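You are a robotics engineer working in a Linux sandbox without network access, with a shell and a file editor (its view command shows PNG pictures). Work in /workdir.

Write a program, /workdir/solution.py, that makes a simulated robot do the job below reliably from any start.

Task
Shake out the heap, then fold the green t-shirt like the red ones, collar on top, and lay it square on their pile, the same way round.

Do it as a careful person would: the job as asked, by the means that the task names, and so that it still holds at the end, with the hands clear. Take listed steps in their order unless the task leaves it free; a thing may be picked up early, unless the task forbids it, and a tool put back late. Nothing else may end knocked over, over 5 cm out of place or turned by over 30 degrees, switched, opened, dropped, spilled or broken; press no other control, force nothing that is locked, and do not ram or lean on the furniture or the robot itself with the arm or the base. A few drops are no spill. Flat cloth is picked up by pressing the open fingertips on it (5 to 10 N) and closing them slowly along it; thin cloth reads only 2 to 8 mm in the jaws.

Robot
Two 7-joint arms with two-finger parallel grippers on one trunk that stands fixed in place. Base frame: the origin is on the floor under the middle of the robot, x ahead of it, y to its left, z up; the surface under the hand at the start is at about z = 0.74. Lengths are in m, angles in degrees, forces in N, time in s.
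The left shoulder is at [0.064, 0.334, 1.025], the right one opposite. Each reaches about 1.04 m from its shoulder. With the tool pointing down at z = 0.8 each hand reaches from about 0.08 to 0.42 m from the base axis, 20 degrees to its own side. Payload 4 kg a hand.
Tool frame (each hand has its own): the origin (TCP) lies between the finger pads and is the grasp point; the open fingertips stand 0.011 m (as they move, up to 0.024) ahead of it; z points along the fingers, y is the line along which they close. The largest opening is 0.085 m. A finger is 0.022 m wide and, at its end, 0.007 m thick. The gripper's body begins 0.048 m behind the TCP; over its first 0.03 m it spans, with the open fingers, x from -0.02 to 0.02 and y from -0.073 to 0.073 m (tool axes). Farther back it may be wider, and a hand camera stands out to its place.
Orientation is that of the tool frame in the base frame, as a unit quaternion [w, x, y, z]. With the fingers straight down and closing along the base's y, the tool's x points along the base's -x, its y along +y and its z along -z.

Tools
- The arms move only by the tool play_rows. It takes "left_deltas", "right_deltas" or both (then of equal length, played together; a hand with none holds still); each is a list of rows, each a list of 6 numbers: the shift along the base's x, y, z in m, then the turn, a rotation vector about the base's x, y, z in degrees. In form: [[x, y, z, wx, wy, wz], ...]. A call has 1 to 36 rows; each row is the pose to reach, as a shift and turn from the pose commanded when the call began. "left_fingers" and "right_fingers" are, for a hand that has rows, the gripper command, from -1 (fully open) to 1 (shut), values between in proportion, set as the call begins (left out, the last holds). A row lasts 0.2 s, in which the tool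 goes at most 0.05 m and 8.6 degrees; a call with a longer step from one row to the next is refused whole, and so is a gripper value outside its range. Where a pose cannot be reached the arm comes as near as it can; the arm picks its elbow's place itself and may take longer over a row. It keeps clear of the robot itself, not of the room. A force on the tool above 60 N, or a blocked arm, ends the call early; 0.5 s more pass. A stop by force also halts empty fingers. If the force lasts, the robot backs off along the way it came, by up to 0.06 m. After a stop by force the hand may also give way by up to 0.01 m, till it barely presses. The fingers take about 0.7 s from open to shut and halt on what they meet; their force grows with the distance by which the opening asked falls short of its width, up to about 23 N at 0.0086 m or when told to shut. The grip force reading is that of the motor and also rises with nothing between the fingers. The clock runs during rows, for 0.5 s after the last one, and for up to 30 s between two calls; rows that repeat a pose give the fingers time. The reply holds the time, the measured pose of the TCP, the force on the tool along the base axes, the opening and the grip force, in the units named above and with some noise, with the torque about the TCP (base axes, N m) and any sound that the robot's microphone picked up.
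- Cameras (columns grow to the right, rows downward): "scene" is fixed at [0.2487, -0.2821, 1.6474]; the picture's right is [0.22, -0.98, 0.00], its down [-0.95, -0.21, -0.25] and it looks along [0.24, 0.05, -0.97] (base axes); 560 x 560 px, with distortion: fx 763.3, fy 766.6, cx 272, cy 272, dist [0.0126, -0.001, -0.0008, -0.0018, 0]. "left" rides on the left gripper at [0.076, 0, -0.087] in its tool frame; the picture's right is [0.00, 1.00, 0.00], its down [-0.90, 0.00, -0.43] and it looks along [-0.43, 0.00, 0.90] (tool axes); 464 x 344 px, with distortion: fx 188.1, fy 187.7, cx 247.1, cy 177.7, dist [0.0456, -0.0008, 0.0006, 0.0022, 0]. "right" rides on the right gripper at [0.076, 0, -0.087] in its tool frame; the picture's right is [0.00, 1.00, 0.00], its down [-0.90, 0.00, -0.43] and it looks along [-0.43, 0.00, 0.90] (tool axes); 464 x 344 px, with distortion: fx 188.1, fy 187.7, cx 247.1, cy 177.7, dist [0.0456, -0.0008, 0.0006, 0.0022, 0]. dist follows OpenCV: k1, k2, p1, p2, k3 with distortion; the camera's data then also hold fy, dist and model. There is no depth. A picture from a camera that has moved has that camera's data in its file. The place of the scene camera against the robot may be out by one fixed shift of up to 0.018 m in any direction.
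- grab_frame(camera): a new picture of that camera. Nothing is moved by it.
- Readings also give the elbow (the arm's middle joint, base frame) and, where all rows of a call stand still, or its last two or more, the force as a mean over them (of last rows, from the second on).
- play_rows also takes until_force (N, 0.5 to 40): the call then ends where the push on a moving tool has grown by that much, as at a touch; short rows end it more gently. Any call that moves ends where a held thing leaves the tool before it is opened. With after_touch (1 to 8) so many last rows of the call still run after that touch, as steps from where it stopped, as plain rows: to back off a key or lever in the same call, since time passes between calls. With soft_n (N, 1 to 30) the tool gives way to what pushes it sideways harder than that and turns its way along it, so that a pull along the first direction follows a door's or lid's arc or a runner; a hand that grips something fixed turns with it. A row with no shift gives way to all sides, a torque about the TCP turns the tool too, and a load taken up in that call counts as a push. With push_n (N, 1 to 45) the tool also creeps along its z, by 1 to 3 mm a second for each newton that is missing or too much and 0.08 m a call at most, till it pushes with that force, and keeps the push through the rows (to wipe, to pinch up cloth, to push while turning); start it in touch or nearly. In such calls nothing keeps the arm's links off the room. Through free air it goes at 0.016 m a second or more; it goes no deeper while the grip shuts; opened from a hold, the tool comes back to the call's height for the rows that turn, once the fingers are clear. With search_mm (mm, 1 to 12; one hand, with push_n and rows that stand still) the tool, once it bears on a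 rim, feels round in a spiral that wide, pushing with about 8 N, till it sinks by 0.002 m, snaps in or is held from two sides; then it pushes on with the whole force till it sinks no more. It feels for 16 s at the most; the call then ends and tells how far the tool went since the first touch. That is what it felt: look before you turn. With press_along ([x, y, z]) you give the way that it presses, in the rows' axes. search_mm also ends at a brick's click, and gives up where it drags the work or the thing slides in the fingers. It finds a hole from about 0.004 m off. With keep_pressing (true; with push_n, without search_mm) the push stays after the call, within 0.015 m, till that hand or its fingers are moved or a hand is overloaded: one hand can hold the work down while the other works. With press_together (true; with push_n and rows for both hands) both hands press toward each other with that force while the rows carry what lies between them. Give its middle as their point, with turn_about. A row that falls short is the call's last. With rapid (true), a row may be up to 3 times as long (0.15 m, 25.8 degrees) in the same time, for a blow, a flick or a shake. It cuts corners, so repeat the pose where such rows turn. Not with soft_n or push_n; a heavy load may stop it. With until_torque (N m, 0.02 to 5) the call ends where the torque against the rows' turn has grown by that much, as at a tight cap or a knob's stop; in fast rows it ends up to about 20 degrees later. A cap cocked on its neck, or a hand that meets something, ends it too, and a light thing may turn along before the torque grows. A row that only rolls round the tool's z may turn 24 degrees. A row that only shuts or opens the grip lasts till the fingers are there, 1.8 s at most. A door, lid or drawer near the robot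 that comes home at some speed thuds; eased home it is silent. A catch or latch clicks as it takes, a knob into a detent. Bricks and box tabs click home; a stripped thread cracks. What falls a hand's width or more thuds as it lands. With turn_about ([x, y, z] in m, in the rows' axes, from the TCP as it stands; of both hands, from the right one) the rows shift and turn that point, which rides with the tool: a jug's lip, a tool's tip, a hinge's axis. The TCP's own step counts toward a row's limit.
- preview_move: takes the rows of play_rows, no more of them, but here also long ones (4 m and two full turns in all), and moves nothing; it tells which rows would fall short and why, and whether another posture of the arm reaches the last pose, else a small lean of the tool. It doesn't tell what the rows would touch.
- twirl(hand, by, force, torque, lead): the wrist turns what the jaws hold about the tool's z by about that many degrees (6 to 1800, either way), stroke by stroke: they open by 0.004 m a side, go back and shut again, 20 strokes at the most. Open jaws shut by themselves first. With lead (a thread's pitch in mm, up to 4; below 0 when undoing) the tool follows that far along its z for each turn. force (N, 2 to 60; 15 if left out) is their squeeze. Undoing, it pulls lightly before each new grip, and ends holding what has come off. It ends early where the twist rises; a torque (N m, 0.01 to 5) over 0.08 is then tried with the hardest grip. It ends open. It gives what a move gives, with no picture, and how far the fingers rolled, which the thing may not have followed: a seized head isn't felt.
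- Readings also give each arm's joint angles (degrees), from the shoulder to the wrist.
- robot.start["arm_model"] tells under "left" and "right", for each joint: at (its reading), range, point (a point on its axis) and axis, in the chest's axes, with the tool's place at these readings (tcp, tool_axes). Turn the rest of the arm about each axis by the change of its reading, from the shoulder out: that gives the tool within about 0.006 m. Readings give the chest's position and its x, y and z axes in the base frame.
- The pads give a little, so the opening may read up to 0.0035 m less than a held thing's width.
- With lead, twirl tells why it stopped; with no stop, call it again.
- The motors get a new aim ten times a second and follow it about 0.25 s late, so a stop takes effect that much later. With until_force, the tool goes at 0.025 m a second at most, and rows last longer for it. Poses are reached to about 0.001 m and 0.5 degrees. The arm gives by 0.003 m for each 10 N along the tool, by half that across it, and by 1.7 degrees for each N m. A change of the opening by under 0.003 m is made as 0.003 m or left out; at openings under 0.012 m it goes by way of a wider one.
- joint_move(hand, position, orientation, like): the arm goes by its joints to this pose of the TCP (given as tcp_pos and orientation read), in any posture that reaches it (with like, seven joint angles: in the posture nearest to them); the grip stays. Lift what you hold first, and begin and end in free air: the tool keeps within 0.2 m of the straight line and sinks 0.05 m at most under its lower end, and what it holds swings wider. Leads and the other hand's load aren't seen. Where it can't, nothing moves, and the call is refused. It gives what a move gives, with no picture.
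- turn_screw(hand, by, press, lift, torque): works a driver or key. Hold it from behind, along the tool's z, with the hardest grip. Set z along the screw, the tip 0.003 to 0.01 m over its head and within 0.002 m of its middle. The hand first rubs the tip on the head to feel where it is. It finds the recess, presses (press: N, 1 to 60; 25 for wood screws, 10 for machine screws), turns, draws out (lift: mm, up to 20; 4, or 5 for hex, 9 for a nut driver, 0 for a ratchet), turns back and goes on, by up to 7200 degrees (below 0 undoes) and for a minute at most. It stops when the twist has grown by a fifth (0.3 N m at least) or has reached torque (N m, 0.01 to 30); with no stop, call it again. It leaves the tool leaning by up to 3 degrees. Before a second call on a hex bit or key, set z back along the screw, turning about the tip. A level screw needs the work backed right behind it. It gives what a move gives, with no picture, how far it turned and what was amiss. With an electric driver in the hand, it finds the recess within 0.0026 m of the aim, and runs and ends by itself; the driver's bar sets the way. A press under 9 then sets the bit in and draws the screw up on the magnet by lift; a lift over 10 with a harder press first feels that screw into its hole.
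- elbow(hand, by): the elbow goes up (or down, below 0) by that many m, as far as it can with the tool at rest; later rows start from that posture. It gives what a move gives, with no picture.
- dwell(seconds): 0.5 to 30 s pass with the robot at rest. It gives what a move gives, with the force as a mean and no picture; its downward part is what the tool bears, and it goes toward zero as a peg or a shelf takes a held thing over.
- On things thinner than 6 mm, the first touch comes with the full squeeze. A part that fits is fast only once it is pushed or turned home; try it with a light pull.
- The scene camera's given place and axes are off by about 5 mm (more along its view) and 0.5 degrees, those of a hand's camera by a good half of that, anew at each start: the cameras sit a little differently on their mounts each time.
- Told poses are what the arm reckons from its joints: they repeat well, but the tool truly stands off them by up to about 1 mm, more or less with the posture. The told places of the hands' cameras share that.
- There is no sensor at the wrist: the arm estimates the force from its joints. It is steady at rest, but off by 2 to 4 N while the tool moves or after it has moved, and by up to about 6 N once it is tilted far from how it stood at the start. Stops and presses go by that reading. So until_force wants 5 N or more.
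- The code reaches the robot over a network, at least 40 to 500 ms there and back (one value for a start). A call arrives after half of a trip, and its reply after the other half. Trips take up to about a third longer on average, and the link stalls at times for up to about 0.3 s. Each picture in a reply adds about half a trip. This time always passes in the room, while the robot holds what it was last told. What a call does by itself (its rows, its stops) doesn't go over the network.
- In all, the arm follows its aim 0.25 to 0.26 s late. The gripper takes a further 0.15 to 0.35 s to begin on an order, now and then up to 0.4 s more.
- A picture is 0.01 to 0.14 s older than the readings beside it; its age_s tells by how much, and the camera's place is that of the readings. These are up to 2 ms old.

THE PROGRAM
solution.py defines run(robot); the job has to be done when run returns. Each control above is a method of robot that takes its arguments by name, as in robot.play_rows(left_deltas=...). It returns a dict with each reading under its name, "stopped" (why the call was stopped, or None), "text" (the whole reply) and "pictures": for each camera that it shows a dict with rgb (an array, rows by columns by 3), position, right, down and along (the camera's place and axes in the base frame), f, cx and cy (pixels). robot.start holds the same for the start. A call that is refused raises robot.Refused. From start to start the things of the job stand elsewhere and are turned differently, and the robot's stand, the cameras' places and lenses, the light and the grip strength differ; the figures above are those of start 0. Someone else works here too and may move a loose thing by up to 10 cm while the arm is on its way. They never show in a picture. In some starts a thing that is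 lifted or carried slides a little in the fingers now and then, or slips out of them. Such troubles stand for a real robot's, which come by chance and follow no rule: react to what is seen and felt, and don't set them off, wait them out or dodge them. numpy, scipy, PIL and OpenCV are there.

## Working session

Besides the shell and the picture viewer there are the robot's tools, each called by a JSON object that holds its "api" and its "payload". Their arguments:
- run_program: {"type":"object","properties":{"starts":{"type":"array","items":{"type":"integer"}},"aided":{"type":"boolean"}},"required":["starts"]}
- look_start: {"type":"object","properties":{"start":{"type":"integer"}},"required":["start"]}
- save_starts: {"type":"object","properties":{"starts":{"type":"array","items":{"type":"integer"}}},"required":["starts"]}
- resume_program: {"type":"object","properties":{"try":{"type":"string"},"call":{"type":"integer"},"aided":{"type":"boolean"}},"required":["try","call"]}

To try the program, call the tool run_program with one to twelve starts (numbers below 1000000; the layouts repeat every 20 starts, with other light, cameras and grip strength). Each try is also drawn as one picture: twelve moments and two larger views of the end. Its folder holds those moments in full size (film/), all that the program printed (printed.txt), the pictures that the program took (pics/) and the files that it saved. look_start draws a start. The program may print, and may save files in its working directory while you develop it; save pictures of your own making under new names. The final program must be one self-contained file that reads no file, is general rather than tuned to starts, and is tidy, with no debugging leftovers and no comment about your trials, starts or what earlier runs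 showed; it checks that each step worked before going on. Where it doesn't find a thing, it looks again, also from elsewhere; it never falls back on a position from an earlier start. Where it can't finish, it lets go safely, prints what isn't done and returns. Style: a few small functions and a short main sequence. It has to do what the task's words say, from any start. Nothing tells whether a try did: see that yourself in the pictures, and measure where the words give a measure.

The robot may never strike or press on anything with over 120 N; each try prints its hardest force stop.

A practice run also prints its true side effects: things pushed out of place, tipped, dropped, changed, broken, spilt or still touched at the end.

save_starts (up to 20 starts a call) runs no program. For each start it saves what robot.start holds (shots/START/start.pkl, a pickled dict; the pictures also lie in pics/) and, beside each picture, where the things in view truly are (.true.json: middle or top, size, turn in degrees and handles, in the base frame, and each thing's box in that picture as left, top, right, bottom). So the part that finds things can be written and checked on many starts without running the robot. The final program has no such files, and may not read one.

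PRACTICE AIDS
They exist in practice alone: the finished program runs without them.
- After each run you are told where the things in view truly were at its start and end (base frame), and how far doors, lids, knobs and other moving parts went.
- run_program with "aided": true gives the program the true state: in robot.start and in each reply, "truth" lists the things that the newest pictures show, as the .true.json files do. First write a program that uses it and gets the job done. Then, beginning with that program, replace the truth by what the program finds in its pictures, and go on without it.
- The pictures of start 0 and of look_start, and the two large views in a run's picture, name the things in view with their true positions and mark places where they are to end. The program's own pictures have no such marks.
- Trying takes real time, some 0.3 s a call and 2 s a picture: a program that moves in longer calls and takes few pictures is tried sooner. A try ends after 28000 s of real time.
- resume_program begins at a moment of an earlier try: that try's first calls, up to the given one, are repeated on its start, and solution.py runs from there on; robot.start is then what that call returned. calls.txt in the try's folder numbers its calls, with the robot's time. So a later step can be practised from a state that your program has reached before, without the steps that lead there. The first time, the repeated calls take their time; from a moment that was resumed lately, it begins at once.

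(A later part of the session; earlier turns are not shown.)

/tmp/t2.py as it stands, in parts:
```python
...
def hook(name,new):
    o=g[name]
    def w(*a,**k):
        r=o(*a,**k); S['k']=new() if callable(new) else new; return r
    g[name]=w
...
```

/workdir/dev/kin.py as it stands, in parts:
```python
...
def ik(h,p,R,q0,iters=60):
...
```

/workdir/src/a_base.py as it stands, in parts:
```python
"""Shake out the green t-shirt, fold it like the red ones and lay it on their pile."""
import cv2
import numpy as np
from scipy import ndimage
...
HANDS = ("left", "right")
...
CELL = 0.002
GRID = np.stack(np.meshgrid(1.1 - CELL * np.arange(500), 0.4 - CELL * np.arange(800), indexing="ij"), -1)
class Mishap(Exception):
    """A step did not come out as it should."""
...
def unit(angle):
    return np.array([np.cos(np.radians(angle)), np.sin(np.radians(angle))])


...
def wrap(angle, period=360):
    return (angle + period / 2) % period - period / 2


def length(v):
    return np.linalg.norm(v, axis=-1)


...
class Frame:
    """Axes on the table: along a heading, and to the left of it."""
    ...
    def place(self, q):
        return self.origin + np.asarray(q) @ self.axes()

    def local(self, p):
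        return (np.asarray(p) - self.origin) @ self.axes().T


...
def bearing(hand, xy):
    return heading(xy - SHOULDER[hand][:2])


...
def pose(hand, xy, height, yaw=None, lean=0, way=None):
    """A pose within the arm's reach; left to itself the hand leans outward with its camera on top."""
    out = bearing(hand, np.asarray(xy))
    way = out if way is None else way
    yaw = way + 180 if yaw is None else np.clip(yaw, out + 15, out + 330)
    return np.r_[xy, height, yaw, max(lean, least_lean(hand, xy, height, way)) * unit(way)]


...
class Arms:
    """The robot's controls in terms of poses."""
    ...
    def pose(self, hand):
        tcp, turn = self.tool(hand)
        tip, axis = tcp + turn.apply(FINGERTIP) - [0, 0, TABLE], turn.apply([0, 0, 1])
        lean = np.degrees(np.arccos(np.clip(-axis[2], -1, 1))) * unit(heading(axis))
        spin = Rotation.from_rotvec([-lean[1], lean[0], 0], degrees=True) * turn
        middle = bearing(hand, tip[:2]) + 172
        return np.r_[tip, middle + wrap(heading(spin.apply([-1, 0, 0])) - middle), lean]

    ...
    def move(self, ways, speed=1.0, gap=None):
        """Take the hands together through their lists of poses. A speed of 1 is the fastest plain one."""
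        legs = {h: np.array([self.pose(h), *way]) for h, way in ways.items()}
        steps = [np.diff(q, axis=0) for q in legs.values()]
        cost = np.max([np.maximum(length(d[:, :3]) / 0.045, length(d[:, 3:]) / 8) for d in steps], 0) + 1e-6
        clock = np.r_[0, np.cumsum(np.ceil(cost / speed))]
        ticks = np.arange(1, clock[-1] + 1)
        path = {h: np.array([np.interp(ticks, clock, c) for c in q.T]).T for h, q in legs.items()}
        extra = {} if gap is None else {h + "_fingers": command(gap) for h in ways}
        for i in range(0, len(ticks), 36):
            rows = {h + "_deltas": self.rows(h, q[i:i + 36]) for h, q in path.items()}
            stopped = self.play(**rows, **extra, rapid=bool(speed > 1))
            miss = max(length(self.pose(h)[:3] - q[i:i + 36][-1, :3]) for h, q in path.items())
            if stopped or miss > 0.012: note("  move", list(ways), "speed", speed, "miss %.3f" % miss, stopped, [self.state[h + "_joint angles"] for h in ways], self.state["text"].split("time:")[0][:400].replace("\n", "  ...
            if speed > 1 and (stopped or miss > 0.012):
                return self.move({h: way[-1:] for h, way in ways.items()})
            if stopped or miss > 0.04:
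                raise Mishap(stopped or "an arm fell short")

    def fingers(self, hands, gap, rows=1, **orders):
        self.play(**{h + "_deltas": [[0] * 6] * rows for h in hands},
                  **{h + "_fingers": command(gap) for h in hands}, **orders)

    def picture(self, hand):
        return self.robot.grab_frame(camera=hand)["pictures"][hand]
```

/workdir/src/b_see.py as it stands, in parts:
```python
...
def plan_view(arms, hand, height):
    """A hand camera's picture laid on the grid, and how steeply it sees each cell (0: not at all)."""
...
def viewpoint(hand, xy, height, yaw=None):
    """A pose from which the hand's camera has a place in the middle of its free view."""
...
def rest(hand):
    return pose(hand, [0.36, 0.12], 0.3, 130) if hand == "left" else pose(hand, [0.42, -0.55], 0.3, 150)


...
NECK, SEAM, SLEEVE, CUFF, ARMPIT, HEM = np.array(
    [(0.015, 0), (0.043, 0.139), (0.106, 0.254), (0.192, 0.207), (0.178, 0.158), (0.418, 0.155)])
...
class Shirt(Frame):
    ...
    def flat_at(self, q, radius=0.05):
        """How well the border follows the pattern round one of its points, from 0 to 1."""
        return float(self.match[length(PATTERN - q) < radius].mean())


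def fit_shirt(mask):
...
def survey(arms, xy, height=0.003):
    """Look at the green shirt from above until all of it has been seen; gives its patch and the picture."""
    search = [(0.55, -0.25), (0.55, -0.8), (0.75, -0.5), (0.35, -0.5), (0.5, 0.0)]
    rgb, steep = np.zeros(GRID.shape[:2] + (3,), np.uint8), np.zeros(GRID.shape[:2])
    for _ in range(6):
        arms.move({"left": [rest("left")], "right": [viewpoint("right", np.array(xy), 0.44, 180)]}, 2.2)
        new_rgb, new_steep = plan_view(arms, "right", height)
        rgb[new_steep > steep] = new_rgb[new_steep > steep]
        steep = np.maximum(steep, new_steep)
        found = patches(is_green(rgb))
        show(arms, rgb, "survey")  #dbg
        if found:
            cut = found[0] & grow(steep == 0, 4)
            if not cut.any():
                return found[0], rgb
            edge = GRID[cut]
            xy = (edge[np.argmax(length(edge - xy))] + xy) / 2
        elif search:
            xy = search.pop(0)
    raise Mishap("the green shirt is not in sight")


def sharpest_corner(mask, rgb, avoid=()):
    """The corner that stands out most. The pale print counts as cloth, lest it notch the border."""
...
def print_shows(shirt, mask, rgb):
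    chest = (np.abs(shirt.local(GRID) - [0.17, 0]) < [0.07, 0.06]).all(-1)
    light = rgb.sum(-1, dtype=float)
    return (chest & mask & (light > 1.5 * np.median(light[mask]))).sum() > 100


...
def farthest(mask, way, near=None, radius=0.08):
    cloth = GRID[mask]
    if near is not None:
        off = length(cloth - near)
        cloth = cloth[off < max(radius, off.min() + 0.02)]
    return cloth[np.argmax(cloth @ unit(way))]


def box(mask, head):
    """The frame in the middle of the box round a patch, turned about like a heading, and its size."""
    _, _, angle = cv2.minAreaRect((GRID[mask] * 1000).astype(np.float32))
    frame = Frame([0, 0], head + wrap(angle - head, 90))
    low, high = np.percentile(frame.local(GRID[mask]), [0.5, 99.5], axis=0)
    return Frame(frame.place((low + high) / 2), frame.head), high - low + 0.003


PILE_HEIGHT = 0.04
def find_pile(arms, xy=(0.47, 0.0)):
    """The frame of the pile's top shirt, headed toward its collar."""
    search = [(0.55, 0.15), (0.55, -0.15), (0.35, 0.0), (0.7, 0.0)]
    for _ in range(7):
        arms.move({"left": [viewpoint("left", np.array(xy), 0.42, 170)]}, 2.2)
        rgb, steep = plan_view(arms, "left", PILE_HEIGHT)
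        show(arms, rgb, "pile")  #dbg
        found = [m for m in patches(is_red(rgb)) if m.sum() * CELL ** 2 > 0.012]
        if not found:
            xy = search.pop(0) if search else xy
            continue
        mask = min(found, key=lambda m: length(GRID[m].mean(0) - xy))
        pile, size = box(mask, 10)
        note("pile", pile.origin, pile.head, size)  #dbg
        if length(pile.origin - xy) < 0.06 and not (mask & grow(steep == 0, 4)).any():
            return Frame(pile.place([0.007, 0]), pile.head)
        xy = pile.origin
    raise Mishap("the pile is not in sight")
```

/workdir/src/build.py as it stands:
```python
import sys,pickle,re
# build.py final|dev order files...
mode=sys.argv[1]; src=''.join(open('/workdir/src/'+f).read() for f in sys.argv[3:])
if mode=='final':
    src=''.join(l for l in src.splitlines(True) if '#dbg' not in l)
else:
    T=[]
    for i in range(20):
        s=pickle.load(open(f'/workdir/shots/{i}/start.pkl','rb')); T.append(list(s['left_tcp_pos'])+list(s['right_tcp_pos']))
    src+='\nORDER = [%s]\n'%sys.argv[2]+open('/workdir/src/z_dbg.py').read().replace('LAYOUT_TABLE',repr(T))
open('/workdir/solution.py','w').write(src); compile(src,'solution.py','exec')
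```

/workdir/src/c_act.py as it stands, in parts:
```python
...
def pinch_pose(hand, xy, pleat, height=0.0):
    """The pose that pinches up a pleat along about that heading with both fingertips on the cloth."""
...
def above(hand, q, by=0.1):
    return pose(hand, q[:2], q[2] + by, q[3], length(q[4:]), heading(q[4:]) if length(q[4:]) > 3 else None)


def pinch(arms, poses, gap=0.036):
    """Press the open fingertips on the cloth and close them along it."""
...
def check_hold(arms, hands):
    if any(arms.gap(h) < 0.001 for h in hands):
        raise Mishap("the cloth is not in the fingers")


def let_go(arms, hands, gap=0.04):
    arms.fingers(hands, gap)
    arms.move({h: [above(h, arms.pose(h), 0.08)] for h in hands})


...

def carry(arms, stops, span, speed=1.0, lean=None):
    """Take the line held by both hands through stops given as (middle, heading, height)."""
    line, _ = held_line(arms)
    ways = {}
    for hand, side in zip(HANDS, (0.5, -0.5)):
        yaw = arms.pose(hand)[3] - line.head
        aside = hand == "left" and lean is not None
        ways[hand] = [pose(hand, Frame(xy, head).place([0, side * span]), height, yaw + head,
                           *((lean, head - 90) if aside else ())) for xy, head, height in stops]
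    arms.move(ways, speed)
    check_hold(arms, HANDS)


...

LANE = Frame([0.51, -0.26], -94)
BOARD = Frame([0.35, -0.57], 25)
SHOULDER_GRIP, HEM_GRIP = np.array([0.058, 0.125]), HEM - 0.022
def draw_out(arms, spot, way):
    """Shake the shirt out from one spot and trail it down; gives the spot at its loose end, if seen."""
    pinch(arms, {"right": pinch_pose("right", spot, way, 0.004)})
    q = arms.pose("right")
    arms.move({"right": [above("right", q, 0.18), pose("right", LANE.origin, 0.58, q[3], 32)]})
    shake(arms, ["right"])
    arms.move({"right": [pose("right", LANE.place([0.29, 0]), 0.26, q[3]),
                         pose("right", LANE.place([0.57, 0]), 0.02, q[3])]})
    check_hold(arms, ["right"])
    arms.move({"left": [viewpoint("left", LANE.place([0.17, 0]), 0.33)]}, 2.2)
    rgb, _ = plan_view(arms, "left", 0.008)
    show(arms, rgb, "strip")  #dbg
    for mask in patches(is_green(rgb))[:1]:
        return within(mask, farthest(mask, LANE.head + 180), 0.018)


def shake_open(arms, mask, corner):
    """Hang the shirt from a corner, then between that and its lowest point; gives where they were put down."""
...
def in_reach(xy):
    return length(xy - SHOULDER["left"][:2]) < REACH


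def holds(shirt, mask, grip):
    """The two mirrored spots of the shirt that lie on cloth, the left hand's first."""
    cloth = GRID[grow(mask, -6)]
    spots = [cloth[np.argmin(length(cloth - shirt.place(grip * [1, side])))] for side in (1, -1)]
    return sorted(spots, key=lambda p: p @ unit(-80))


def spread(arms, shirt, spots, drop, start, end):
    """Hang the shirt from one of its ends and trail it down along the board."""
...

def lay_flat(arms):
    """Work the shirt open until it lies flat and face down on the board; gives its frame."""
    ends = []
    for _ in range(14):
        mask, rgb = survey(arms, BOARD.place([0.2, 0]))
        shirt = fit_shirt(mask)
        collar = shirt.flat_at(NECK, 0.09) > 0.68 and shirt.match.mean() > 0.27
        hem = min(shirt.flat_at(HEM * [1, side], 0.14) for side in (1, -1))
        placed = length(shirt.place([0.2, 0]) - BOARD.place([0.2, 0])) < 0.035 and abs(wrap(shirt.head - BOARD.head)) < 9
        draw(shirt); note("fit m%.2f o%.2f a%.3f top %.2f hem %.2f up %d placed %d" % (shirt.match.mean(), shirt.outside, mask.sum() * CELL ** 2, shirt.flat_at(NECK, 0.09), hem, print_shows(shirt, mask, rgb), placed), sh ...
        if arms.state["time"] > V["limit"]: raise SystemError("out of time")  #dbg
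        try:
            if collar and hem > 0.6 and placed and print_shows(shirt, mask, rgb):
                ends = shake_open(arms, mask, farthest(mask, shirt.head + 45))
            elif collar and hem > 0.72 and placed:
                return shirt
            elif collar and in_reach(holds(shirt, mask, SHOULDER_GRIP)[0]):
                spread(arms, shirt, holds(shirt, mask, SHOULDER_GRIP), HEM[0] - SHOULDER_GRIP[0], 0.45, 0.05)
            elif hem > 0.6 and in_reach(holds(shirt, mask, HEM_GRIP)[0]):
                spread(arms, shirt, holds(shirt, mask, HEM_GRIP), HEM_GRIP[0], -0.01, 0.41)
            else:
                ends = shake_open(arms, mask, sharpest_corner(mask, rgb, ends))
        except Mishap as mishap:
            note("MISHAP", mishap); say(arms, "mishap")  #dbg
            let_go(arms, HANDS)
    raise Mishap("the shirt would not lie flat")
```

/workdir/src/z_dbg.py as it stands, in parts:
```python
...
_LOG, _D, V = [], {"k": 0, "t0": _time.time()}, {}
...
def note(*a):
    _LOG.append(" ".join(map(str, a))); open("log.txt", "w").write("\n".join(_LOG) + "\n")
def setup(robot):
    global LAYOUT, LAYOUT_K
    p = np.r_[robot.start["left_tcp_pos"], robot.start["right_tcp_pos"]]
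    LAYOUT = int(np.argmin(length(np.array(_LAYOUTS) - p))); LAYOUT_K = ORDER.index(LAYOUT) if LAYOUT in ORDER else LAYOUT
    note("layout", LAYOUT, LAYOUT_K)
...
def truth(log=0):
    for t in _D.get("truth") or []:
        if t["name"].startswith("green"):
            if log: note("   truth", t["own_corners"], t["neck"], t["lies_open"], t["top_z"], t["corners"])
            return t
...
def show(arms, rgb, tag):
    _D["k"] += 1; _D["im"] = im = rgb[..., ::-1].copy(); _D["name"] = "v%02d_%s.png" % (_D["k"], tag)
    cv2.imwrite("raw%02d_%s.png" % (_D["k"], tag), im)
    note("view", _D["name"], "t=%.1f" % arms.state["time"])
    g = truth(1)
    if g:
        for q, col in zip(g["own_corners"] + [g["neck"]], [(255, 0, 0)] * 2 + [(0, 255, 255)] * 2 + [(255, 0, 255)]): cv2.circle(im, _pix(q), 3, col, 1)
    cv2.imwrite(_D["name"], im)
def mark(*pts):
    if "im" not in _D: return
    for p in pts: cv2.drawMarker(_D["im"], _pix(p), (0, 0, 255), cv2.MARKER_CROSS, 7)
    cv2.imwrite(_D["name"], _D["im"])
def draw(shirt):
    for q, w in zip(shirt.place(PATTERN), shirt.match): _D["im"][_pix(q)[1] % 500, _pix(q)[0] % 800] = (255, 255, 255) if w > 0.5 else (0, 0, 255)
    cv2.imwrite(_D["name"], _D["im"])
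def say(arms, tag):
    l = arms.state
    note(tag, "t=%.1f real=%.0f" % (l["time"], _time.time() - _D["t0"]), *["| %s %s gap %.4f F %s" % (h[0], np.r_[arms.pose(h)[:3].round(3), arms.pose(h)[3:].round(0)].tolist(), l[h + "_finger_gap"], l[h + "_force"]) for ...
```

```bash
cd /workdir/src; python - <<'E'
a=open('a_base.py').read()
a=a.replace('''self.state["text"].split("time:")[0][:400].replace("\\n", " "))  #dbg''','''"")  #dbg''')
a=a.replace('''    def fingers(self, hands''','''    def park(self, poses):
        """Go to poses high over the table, and there set right any arm whose elbow or wrist has strayed."""
        self.move({h: [q] for h, q in poses.items()}, 2.2)
        for hand, q in poses.items():
            joints, out = np.array(self.state[hand + "_joint angles"]), bearing(hand, q[:2])
            like = ([-out, 10, 0, 90, 0, 80, out + 180 - q[3]] if hand == "left"
                    else [out - 25, 20, -30, 60, 15, 100, q[3] - out - 190])
            if joints[5] < 0 or abs(joints[2] - like[2]) > 30:
                with suppress(self.robot.Refused):
                    self.state = self.robot.joint_move(hand=hand, like=np.round(like).tolist(),
                                                       position=self.state[hand + "_tcp_pos"],
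                                                       orientation=self.state[hand + "_orientation"])
                note("  reset", hand, joints, self.state[hand + "_joint angles"])  #dbg

    def fingers(self, hands''')
a=a.replace('import cv2\n','from contextlib import suppress\n\nimport cv2\n')
open('a_base.py','w').write(a)
b=open('b_see.py').read()
b=b.replace('''arms.move({"left": [rest("left")], "right": [viewpoint("right", np.array(xy), 0.44, 180)]}, 2.2)''','''arms.park({"left": rest("left"), "right": viewpoint("right", np.array(xy), 0.44, 180)})''')
b=b.replace('''arms.move({"left": [viewpoint("left", np.array(xy), 0.42, 170)]}, 2.2)''','''arms.park({"left": viewpoint("left", np.array(xy), 0.42, 170)})''')
open('b_see.py','w').write(b)
c=open('c_act.py').read()
i=c.index("def lay_flat(")
c=c[:i]+'''def lay_flat(arms):
    """Work the shirt open until it lies flat and face down on the board; gives its frame and patch."""
    ends, laid = [], False
    for _ in range(14):
        mask, rgb = survey(arms, BOARD.place([0.2, 0]))
        shirt = fit_shirt(mask)
        collar = shirt.flat_at(NECK, 0.09) > 0.68 and shirt.match.mean() > 0.27
        hem = min(shirt.flat_at(HEM * [1, side], 0.14) for side in (1, -1)) * (shirt.match.mean() > 0.33)
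        placed = length(shirt.place([0.2, 0]) - BOARD.place([0.2, 0])) < 0.04 and abs(wrap(shirt.head - BOARD.head)) < 9
        placed, laid = placed and laid, False
        draw(shirt); note("fit m%.2f o%.2f a%.3f top %.2f hem %.2f up %d placed %d" % (shirt.match.mean(), shirt.outside, mask.sum() * CELL ** 2, shirt.flat_at(NECK, 0.09), hem, print_shows(shirt, mask, rgb), placed), shirt.origin, round(shirt.head))  #dbg
        try:
            if placed and collar and hem > 0.6 and not print_shows(shirt, mask, rgb):
                return shirt, mask
            if arms.state["time"] > V["limit"]: raise SystemError("out of time")  #dbg
            if placed and print_shows(shirt, mask, rgb):
                ends = shake_open(arms, mask, farthest(mask, shirt.head + 45))
            elif hem > 0.45 and in_reach(holds(shirt, mask, HEM_GRIP)[0]):
                spread(arms, shirt, holds(shirt, mask, HEM_GRIP), HEM_GRIP[0], -0.03, 0.41)
                laid = True
            elif collar and in_reach(holds(shirt, mask, SHOULDER_GRIP)[0]):
                spread(arms, shirt, holds(shirt, mask, SHOULDER_GRIP), HEM[0] - SHOULDER_GRIP[0], 0.43, 0.04)
            else:
                ends = shake_open(arms, mask, sharpest_corner(mask, rgb, ends))
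        except Mishap as mishap:
            note("MISHAP", mishap); say(arms, "mishap")  #dbg
            let_go(arms, HANDS)
    raise Mishap("the shirt would not lie flat")
'''
c=c.replace('''def carry(arms, stops, span, speed=1.0, lean=None):''','''def carry(arms, stops, span, speed=1.0):''')
c=c.replace('''        aside = hand == "left" and lean is not None
        ways[hand] = [pose(hand, Frame(xy, head).place([0, side * span]), height, yaw + head,
                           *((lean, head - 90) if aside else ())) for xy, head, height in stops]''','''        ways[hand] = [pose(hand, Frame(xy, head).place([0, side * span]), height, yaw + head)
                      for xy, head, height in stops]''')
open('c_act.py','w').write(c)
E
cat > d_exp.py <<'E'


# ---------------------------------------------------------------- folding

WIDTH, LENGTH, SPACING = 0.186, 0.224, 0.13


def arc(start, end, rise=0.85, n=6):
    """Places and heights of a fold's way from one spot over to another."""
    t = np.linspace(0, np.pi, n + 1)[1:]
    return [((start + end) / 2 + (start - end) / 2 * np.cos(a), rise * length(end - start) / 2 * np.sin(a)) for a in t]


def turn_over(arms, shirt, side, d, a):
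    axis = V["axis"]
    W = WIDTH / 2
    a -= 0.013 if axis == "d" else 0.009
    spot = shirt.place([d, side * a])
    goal = shirt.place([d, side * min(2 * W - (a - (0.008 if axis == "d" else 0.012)), W - 0.012)])
    q = pinch_pose("right", spot, shirt.head + (90 if axis == "d" else 0))
    if axis == "d":
        yaw = shirt.head + (270 if side > 0 and V["roll"] else 90)
        q[3] = yaw + wrap(q[3] - yaw, 180)
        if side > 0 and V["roll"] and length(q[4:]) < 3: q[3] = yaw
    pinch(arms, {"right": q}, V["gap"])
    way = []
    pts = arc(spot, goal)
    for k, (xy, z) in enumerate(pts):
        roll = V["roll"] * (k + 1) / len(pts) if axis == "d" else 0
        way.append(pose("right", xy, z + 0.008 + 0.011 * np.sin(np.radians(roll)), q[3], roll, shirt.head + 90 * side if roll else None) if side > 0 or not roll else
                   pose("right", xy, z + 0.008 + 0.011 * np.sin(np.radians(roll)), q[3]) + np.r_[0, 0, 0, 0, 0.6 * roll * unit(shirt.head - 90)])
    arms.move({"right": way}); say(arms, "over")
    arms.picture("right")
    arms.fingers(["right"], 0.03)
    q = arms.pose("right")
    brush = q + np.r_[V["brush"] * unit(shirt.head - 90 * side), 0, 0, 0, 0]
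    arms.move({"right": [brush, above("right", brush, 0.07)]})


def pair(frame, d, height):
    """Both hands side by side across a folded strip, leaning so as to keep clear of each other."""
    left, right = frame.place([d, SPACING / 2]), frame.place([d, -SPACING / 2])
    poses = {"left": pose("left", left, height, frame.head + 90, 12, frame.head - 90),
             "right": pose("right", right, height, frame.head + 90)}
    if length(poses["left"][4:]) < 24:
        poses["right"][4:] += (24 - length(poses["left"][4:])) * unit(frame.head + 90)
    return poses


def carry_pair(arms, stops, speed=1.0):
    poses = [pair(*stop) for stop in stops]
    arms.move({h: [q[h] for q in poses] for h in HANDS}, speed)
    check_hold(arms, HANDS)


def run(robot):
    try: job(robot)
    except Mishap as e: note("MISHAP end", e)


def job(robot):
    arms = Arms(robot); setup(robot)
    V.update(axis="dda"[LAYOUT_K % 3], roll=(0, 40, 0)[LAYOUT_K % 3], gap=0.03, brush=(0, 0, 0.02)[LAYOUT_K % 3],
             sweep=(0, 0.03)[(LAYOUT_K // 3) % 2], stretch=(0, 0.003)[LAYOUT_K // 6], limit=190)
    note(V)
    pile = find_pile(arms); say(arms, "pile")
    try: shirt, mask = lay_flat(arms)
    except SystemError: return
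    where = BOARD.place([0.2, 0])
    W = WIDTH / 2
    for side in (-1, 1):
        for k in range(5):
            q = shirt.local(GRID[mask]) * [1, side]
            note("beyond", side, np.array([q[abs(q[:, 0] - d) < 0.01, 1].max(initial=0) - W for d in np.arange(0.05, 0.41, 0.05)]))
            if q[:, 1].max() < W + 0.012 or k == 4: break
            if k == 0: q = q[q[:, 0] < 0.22]
            if k > 0 and q[q[:, 0] > 0.36, 1].max(initial=0) > W + 0.03:
                d, a = q[np.argmax(q.sum(1))] - [0.022, 0]
            else:
                d, a = q[q[:, 1] > q[:, 1].max() - 0.012, 0].mean(), q[:, 1].max()
            try: turn_over(arms, shirt, side, d, max(a, W + 0.02))
            except Mishap as e: note("MISHAP", e); let_go(arms, ["right"])
            mask, _ = survey(arms, where); mark(*shirt.place([(0, W), (0.418, W), (0, -W), (0.418, -W)])); say(arms, "side")
    strip, size = box(mask, shirt.head); note("strip", strip.origin, strip.head, size)
    d = size[0] / 2 - 0.016
    pinch(arms, pair(strip, d, 0.003))
    end = 2 * (LENGTH - size[0] / 2) - d + 0.015
    carry_pair(arms, [(strip, x[0], z + 0.016) for x, z in arc(np.array([d]), np.array([end]))])
    say(arms, "halved"); arms.picture("right"); arms.picture("left")
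    arms.fingers(HANDS, 0.03)
    back = np.r_[-V["sweep"] * unit(strip.head), 0, 0, 0, 0]
    arms.move({h: [arms.pose(h) + back, above(h, arms.pose(h) + back, 0.08)] for h in HANDS})
    mask, _ = survey(arms, strip.place([-0.1, 0]), 0.01); arms.picture("scene")
    bundle, size = box(mask, strip.head); note("bundle", bundle.origin, bundle.head, size)
    L = size[0]
    pinch(arms, pair(bundle, L / 2 - 0.016, 0.008), 0.04)
    carry_pair(arms, [(bundle, L / 2 - 0.05, 0.12), (bundle, 0, L + 0.08)])
    say(arms, "hung"); arms.picture("scene"); arms.picture("right"); truth(1)
    top = PILE_HEIGHT
    carry_pair(arms, [(pile, 0.15, L + 0.09), (pile, 0.15, top + L - 0.005)])
    arms.picture("scene")
    carry_pair(arms, [(pile, -(L / 2 - 0.025), top + 0.018)], 0.7)
    say(arms, "laid"); arms.picture("scene"); arms.picture("right"); arms.picture("left")
    arms.fingers(HANDS, 0.035)
    back = np.r_[-V["sweep"] * unit(pile.head), 0, 0, 0, 0]
    arms.move({h: [arms.pose(h) + back, above(h, arms.pose(h) + back, 0.08)] for h in HANDS})
    arms.park({"left": viewpoint("left", pile.origin, 0.3, 170), "right": rest("right")})
    show(arms, plan_view(arms, "left", 0.05)[0], "end"); arms.picture("scene"); say(arms, "end")
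E
python build.py dev 0,1,2,3,4,5,6,7,8,9,10,11 a_base.py b_see.py c_act.py d_exp.py; cat /tmp/t2.py; cd /workdir; for k in 0 1 2; do python /tmp/t2.py $k 2>&1 | tail -12 | cut -c1-200; done
```

```text
import sys; sys.path.insert(0,'/workdir/dev')
from fake2 import *
G=(50,110,70); n=int(sys.argv[1]); up=len(sys.argv)>2
S={'k':'heap','f':0}
def rect(F,a,b,w): return F.place([(a,w),(b,w),(b,-w),(a,-w)])
def script(g,f,st):
    F=g['Frame']; B=g['BOARD']; P=g['PATTERN']; out=[(rect(F([.46,-.0],10),-.11,.1,.09),(170,50,70))]; k=S['k']
    if st[0]=='draw_out': return out+[(g['LANE'].place([(.12,0),(.3,.06),(.61,0),(.3,-.06)]),G)]
    if k=='heap': out+=[(rect(F([.5,-.4],0),-.1,.1,.1),G)]
    if k=='T': T=F([.42,-.58],30); out+=[(T.place(P[(P[:,0]<.2)|((P[:,1]>0)&(P[:,0]<.3))]),G)]
    if k=='hem': T=F([.76,-.5],175); out+=[(T.place(P[P[:,0]>.1]),G)]
    if k=='far': T=F(B.place([.418,0]),205); out+=[(T.place(P),G)]
    if k=='flat':
        Q=P.copy(); n=S['f']
        for i,(side,top) in enumerate(((-1,1),(-1,0),(1,1),(1,0))):
            if n>i: w=(side*Q[:,1]>.093)&((Q[:,0]<.25) if top else True); Q[w,1]=side*.093
        out+=[(B.place(Q),G)]
    if k=='bundle': out+=[(rect(B,0,.222,.093),G)]
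    return out
g,f=start(script,n)
def hook(name,new):
    o=g[name]
    def w(*a,**k):
        r=o(*a,**k); S['k']=new() if callable(new) else new; return r
    g[name]=w
def fold(): S['f']+=1; return 'flat'
hook('shake_open','hem' if up else 'T'); hook('spread',lambda:'far' if S['k']=='hem' else 'flat'); hook('turn_over',fold); hook('carry',lambda:'bundle' if S['f']>=4 else S['k'])
om=f.play_rows
def pr(**k):
    r=om(**k)
    if f.q['right'][1]<3: print('j2',f.q['right'].round(0),np.round(r['right_tcp_pos'],2))
    return r
f.play_rows=pr
g['run'](f); print('dry ok',f.s['time'])
j2 [ 6.  1. -2. 59. -1. 88. 38.] [ 0.5  -0.26  1.34]
j2 [ 8.  1. -1. 59. -1. 88. 38.] [ 0.5  -0.26  1.34]
Traceback (most recent call last):
  File "/tmp/t2.py", line 34, in <module>
    g['run'](f); print('dry ok',f.s['time'])
    ~~~~~~~~^^^
  File "<string>", line 619, in run
  File "<string>", line 629, in job
  File "<string>", line 539, in lay_flat
  File "<string>", line 314, in survey
  File "<string>", line 160, in park
AttributeError: 'Fake' object has no attribute 'joint_move'
j2 [ 6.  1. -2. 59. -1. 88. 38.] [ 0.5  -0.26  1.34]
j2 [ 8.  1. -1. 59. -1. 88. 38.] [ 0.5  -0.26  1.34]
Traceback (most recent call last):
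  File "/tmp/t2.py", line 34, in <module>
    g['run'](f); print('dry ok',f.s['time'])
    ~~~~~~~~^^^
  File "<string>", line 619, in run
  File "<string>", line 629, in job
  File "<string>", line 539, in lay_flat
  File "<string>", line 314, in survey
  File "<string>", line 160, in park
AttributeError: 'Fake' object has no attribute 'joint_move'
j2 [ 6.  1. -2. 59. -1. 88. 38.] [ 0.5  -0.26  1.34]
j2 [ 8.  1. -1. 59. -1. 88. 38.] [ 0.5  -0.26  1.34]
Traceback (most recent call last):
  File "/tmp/t2.py", line 34, in <module>
    g['run'](f); print('dry ok',f.s['time'])
    ~~~~~~~~^^^
  File "<string>", line 619, in run
  File "<string>", line 629, in job
  File "<string>", line 539, in lay_flat
  File "<string>", line 314, in survey
  File "<string>", line 160, in park
AttributeError: 'Fake' object has no attribute 'joint_move'
```

```bash
cd /workdir; cat dev/fake2.py; sed -i 's/pose("right", LANE.origin, 0.58, q\[3\], 32)/pose("right", LANE.origin, 0.57, q[3])/; s/LANE = Frame(\[0.51, -0.26\], -94)/LANE = Frame([0.52, -0.26], -95)/' src/c_act.py
```

```text
"""Kinematic stand-in with scripted plan views: catches coding and reach errors only."""
import pickle,sys,json,numpy as np,os,cv2,inspect
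sys.path.insert(0,'/workdir/dev'); os.makedirs('/tmp/dry',exist_ok=True); os.chdir('/tmp/dry')
import kin
from scipy.spatial.transform import Rotation as Rot
class Fake:
    class Refused(Exception): pass
    def __init__(s,n=0):
        s.start=pickle.load(open(f'/workdir/shots/{n}/start.pkl','rb')); s.s=dict(s.start); s.q={h:np.array(s.s[h+'_joint angles']) for h in ('left','right')}; s.truth=None; s.rel=0
    def play_rows(s,**kw):
        s.s=dict(s.s); s.s['stopped']=None
        for h in ('left','right'):
            rows=kw.get(h+'_deltas')
            if rows is None: continue
            rows=np.array(rows,float); assert 1<=len(rows)<=36; n=len(rows)
            d=np.diff(np.vstack([np.zeros(6),rows]),axis=0); k=3 if kw.get('rapid') else 1
            assert np.linalg.norm(d[:,:3],axis=1).max()<=0.05*k,np.linalg.norm(d[:,:3],axis=1).max()
            Rs=Rot.from_rotvec(np.vstack([np.zeros(3),rows[:,3:]]),degrees=True); assert np.degrees((Rs[1:]*Rs[:-1].inv()).magnitude()).max()<=8.6*k
            w,x,y,z=s.s[h+'_orientation']; R0=Rot.from_quat([x,y,z,w]); p0=np.array(s.s[h+'_tcp_pos']); worst=0
            for i,r in enumerate(rows):
                s.q[h][2]*=0.7; s.q[h],e=kin.ik(h,p0+r[:3],Rs[i+1]*R0,s.q[h],25); worst=max(worst,e)
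            if worst>0.002: print('IK',h,'%.3f end %.3f'%(worst,e),(p0+rows[-1,:3]).round(2),s.q[h].round(0),[f.function for f in inspect.stack()[2:6]])
            q=(Rs[-1]*R0).as_quat(); s.s[h+'_orientation']=[q[3],*q[:3]]; s.s[h+'_tcp_pos']=list(p0+rows[-1,:3]); s.s[h+'_joint angles']=s.q[h].round(0).tolist()
            if h+'_fingers' in kw: s.s[h+'_finger_gap']=max(0.004,(1-kw[h+'_fingers'])*0.0425)
            if kw.get('push_n'): s.s[h+'_force']=[0,0,7.]
        A,B=(kin.fk(h,s.q[h],True) for h in ('left','right'))
        seg=lambda F:np.vstack([np.linspace(a,b,12) for a,b in ((F[2][1],F[2][3]),(F[2][3],F[2][5]),(F[2][5],F[0]))])
        D=np.linalg.norm(seg(A)[:,None]-seg(B),axis=2)
        if D[:30].min()<0.17 or D[:,:30].min()<0.17: print('near arms %.2f'%D.min(),A[0].round(2),B[0].round(2),[f.function for f in inspect.stack()[2:6]])
        s.s['time']+=0.55+0.2*n; return s.s
    def grab_frame(s,camera):
        r=dict(s.s); P=dict(s.start['pictures'])
        if camera!='scene':
            w,x,y,z=s.s[camera+'_orientation']; R=Rot.from_quat([x,y,z,w]); p=dict(P[camera])
            p.update(position=np.array(s.s[camera+'_tcp_pos'])+R.apply([.076,0,-.087]),right=R.apply([0,1,0]),down=R.apply([-.902,0,-.431]),along=R.apply([-.431,0,.902])); P[camera]=p
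        r['pictures']=P; r['truth']=s.truth; return r
def start(script,n=0):
    """script(g,caller,count)-> list of (polygon,rgb)"""
    g={}; exec(open('/workdir/solution.py').read(),g); f=Fake(n); real=g['plan_view']; count={}
    def fake_view(arms,hand,height):
        _,steep=real(arms,hand,height); st=[x.function for x in inspect.stack()[1:5]]; who=st[0]
        im=np.full(steep.shape+(3,),(210,170,110),np.uint8)
        for poly,col in script(g,f,st): cv2.fillPoly(im,[np.array([[(0.4-p[1])/.002,(1.1-p[0])/.002] for p in poly]).round().astype(np.int32)],col)
        return im*(steep>0)[...,None],steep
    g['plan_view']=fake_view
    return g,f
```

```bash
cd /workdir; python - <<'E'
s=open('dev/fake2.py').read()
s=s.replace("    def grab_frame(","""    def joint_move(s,hand,position,orientation,like):
        w,x,y,z=orientation; s.q[hand],e=kin.ik(hand,np.array(position),Rot.from_quat([x,y,z,w]),like); s.s=dict(s.s); s.s[hand+'_joint angles']=s.q[hand].round(0).tolist(); return s.s
    def grab_frame(""").replace("s.q[h][2]*=0.7; ","s.q[h][2]*=0.9; ").replace("<0.17 or D[:,:30].min()<0.17","<0.13 or D[:,:30].min()<0.13")
open('dev/fake2.py','w').write(s)
t=open('/tmp/t2.py').read().replace("hook('carry',","hook('carry_pair',")
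open('/tmp/t2.py','w').write(t); open('dev/t2.py','w').write(t)
E
cd src; python build.py dev 0,1,2,3,4,5,6,7,8,9,10,11 a_base.py b_see.py c_act.py d_exp.py;cd /workdir; for k in 0 1 2 4 9; do python /tmp/t2.py $k 2>&1 | tail -12 | cut -c1-200; done; grep -c . /tmp/dry/log.txt; grep "^fit\|beyond\|strip \|bundle" /tmp/dry/log.txt
```

```text
dry ok 148.00000000000009
IK right 0.010 end 0.010 [ 0.69 -0.37  0.77] [-18.  91. -30.   2.  -2. 112. 126.] ['play', 'move', 'turn_over', 'w']
IK right 0.010 end 0.010 [ 0.69 -0.37  0.77] [-18.  91. -24.   2.  -7. 112. 126.] ['play', 'fingers', 'turn_over', 'w']
IK right 0.012 end 0.012 [ 0.69 -0.37  0.84] [-17.  85.  -1.   2. -32. 117. 123.] ['play', 'move', 'turn_over', 'w']
dry ok 149.6000000000001
dry ok 148.00000000000009
IK right 0.010 end 0.010 [ 0.69 -0.37  0.77] [-18.  91. -30.   2.  -2. 112. 126.] ['play', 'move', 'turn_over', 'w']
IK right 0.010 end 0.010 [ 0.69 -0.37  0.77] [-18.  91. -24.   2.  -7. 112. 126.] ['play', 'fingers', 'turn_over', 'w']
IK right 0.012 end 0.012 [ 0.69 -0.37  0.84] [-17.  85.  -1.   2. -32. 117. 123.] ['play', 'move', 'turn_over', 'w']
dry ok 149.6000000000001
dry ok 148.00000000000009
74
fit m0.25 o0.00 a0.041 top 0.00 hem 0.00 up 0 placed 0 [ 0.817 -0.343] 180
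strip 0.42760171186130497
fit m0.60 o0.01 a0.088 top 0.98 hem 0.00 up 0 placed 0 [ 0.419 -0.58 ] 30
fit m0.98 o0.01 a0.142 top 0.98 hem 0.99 up 0 placed 0 [ 0.35 -0.57] 25
fit m0.98 o0.01 a0.142 top 0.98 hem 0.99 up 0 placed 1 [ 0.35 -0.57] 25
beyond -1 [0.074 0.158 0.141 0.11  0.065 0.064 0.063 0.063]
beyond -1 [-0.     0.001 -0.     0.001  0.065  0.064  0.063  0.063]
beyond -1 [-0.     0.001 -0.     0.001  0.001  0.     0.001  0.001]
beyond 1 [0.078 0.159 0.142 0.112 0.065 0.065 0.064 0.063]
beyond 1 [0.001 0.001 0.001 0.001 0.063 0.065 0.064 0.063]
beyond 1 [0.001 0.001 0.001 0.001 0.    0.001 0.001 0.001]
strip [ 0.543 -0.479] 24.86369514465332 [0.409 0.189]
bundle [ 0.45  -0.523] 25.159303665161133 [0.224 0.189]
```

```bash
cd /workdir/src; sed -i 's/q\[3\], roll, shirt.head + 90 \* side if roll else None)/q[3], 0.8 * roll, shirt.head + 50 * side if roll else None)/' d_exp.py; python build.py dev 0,1,2,3,4,5,6,7,8,9,10,11 a_base.py b_see.py c_act.py d_exp.py;cd /workdir; for k in 1 4; do python /tmp/t2.py $k 2>&1 | tail -12 | cut -c1-200; done
```

```text
dry ok 149.6000000000001
dry ok 149.6000000000001
```

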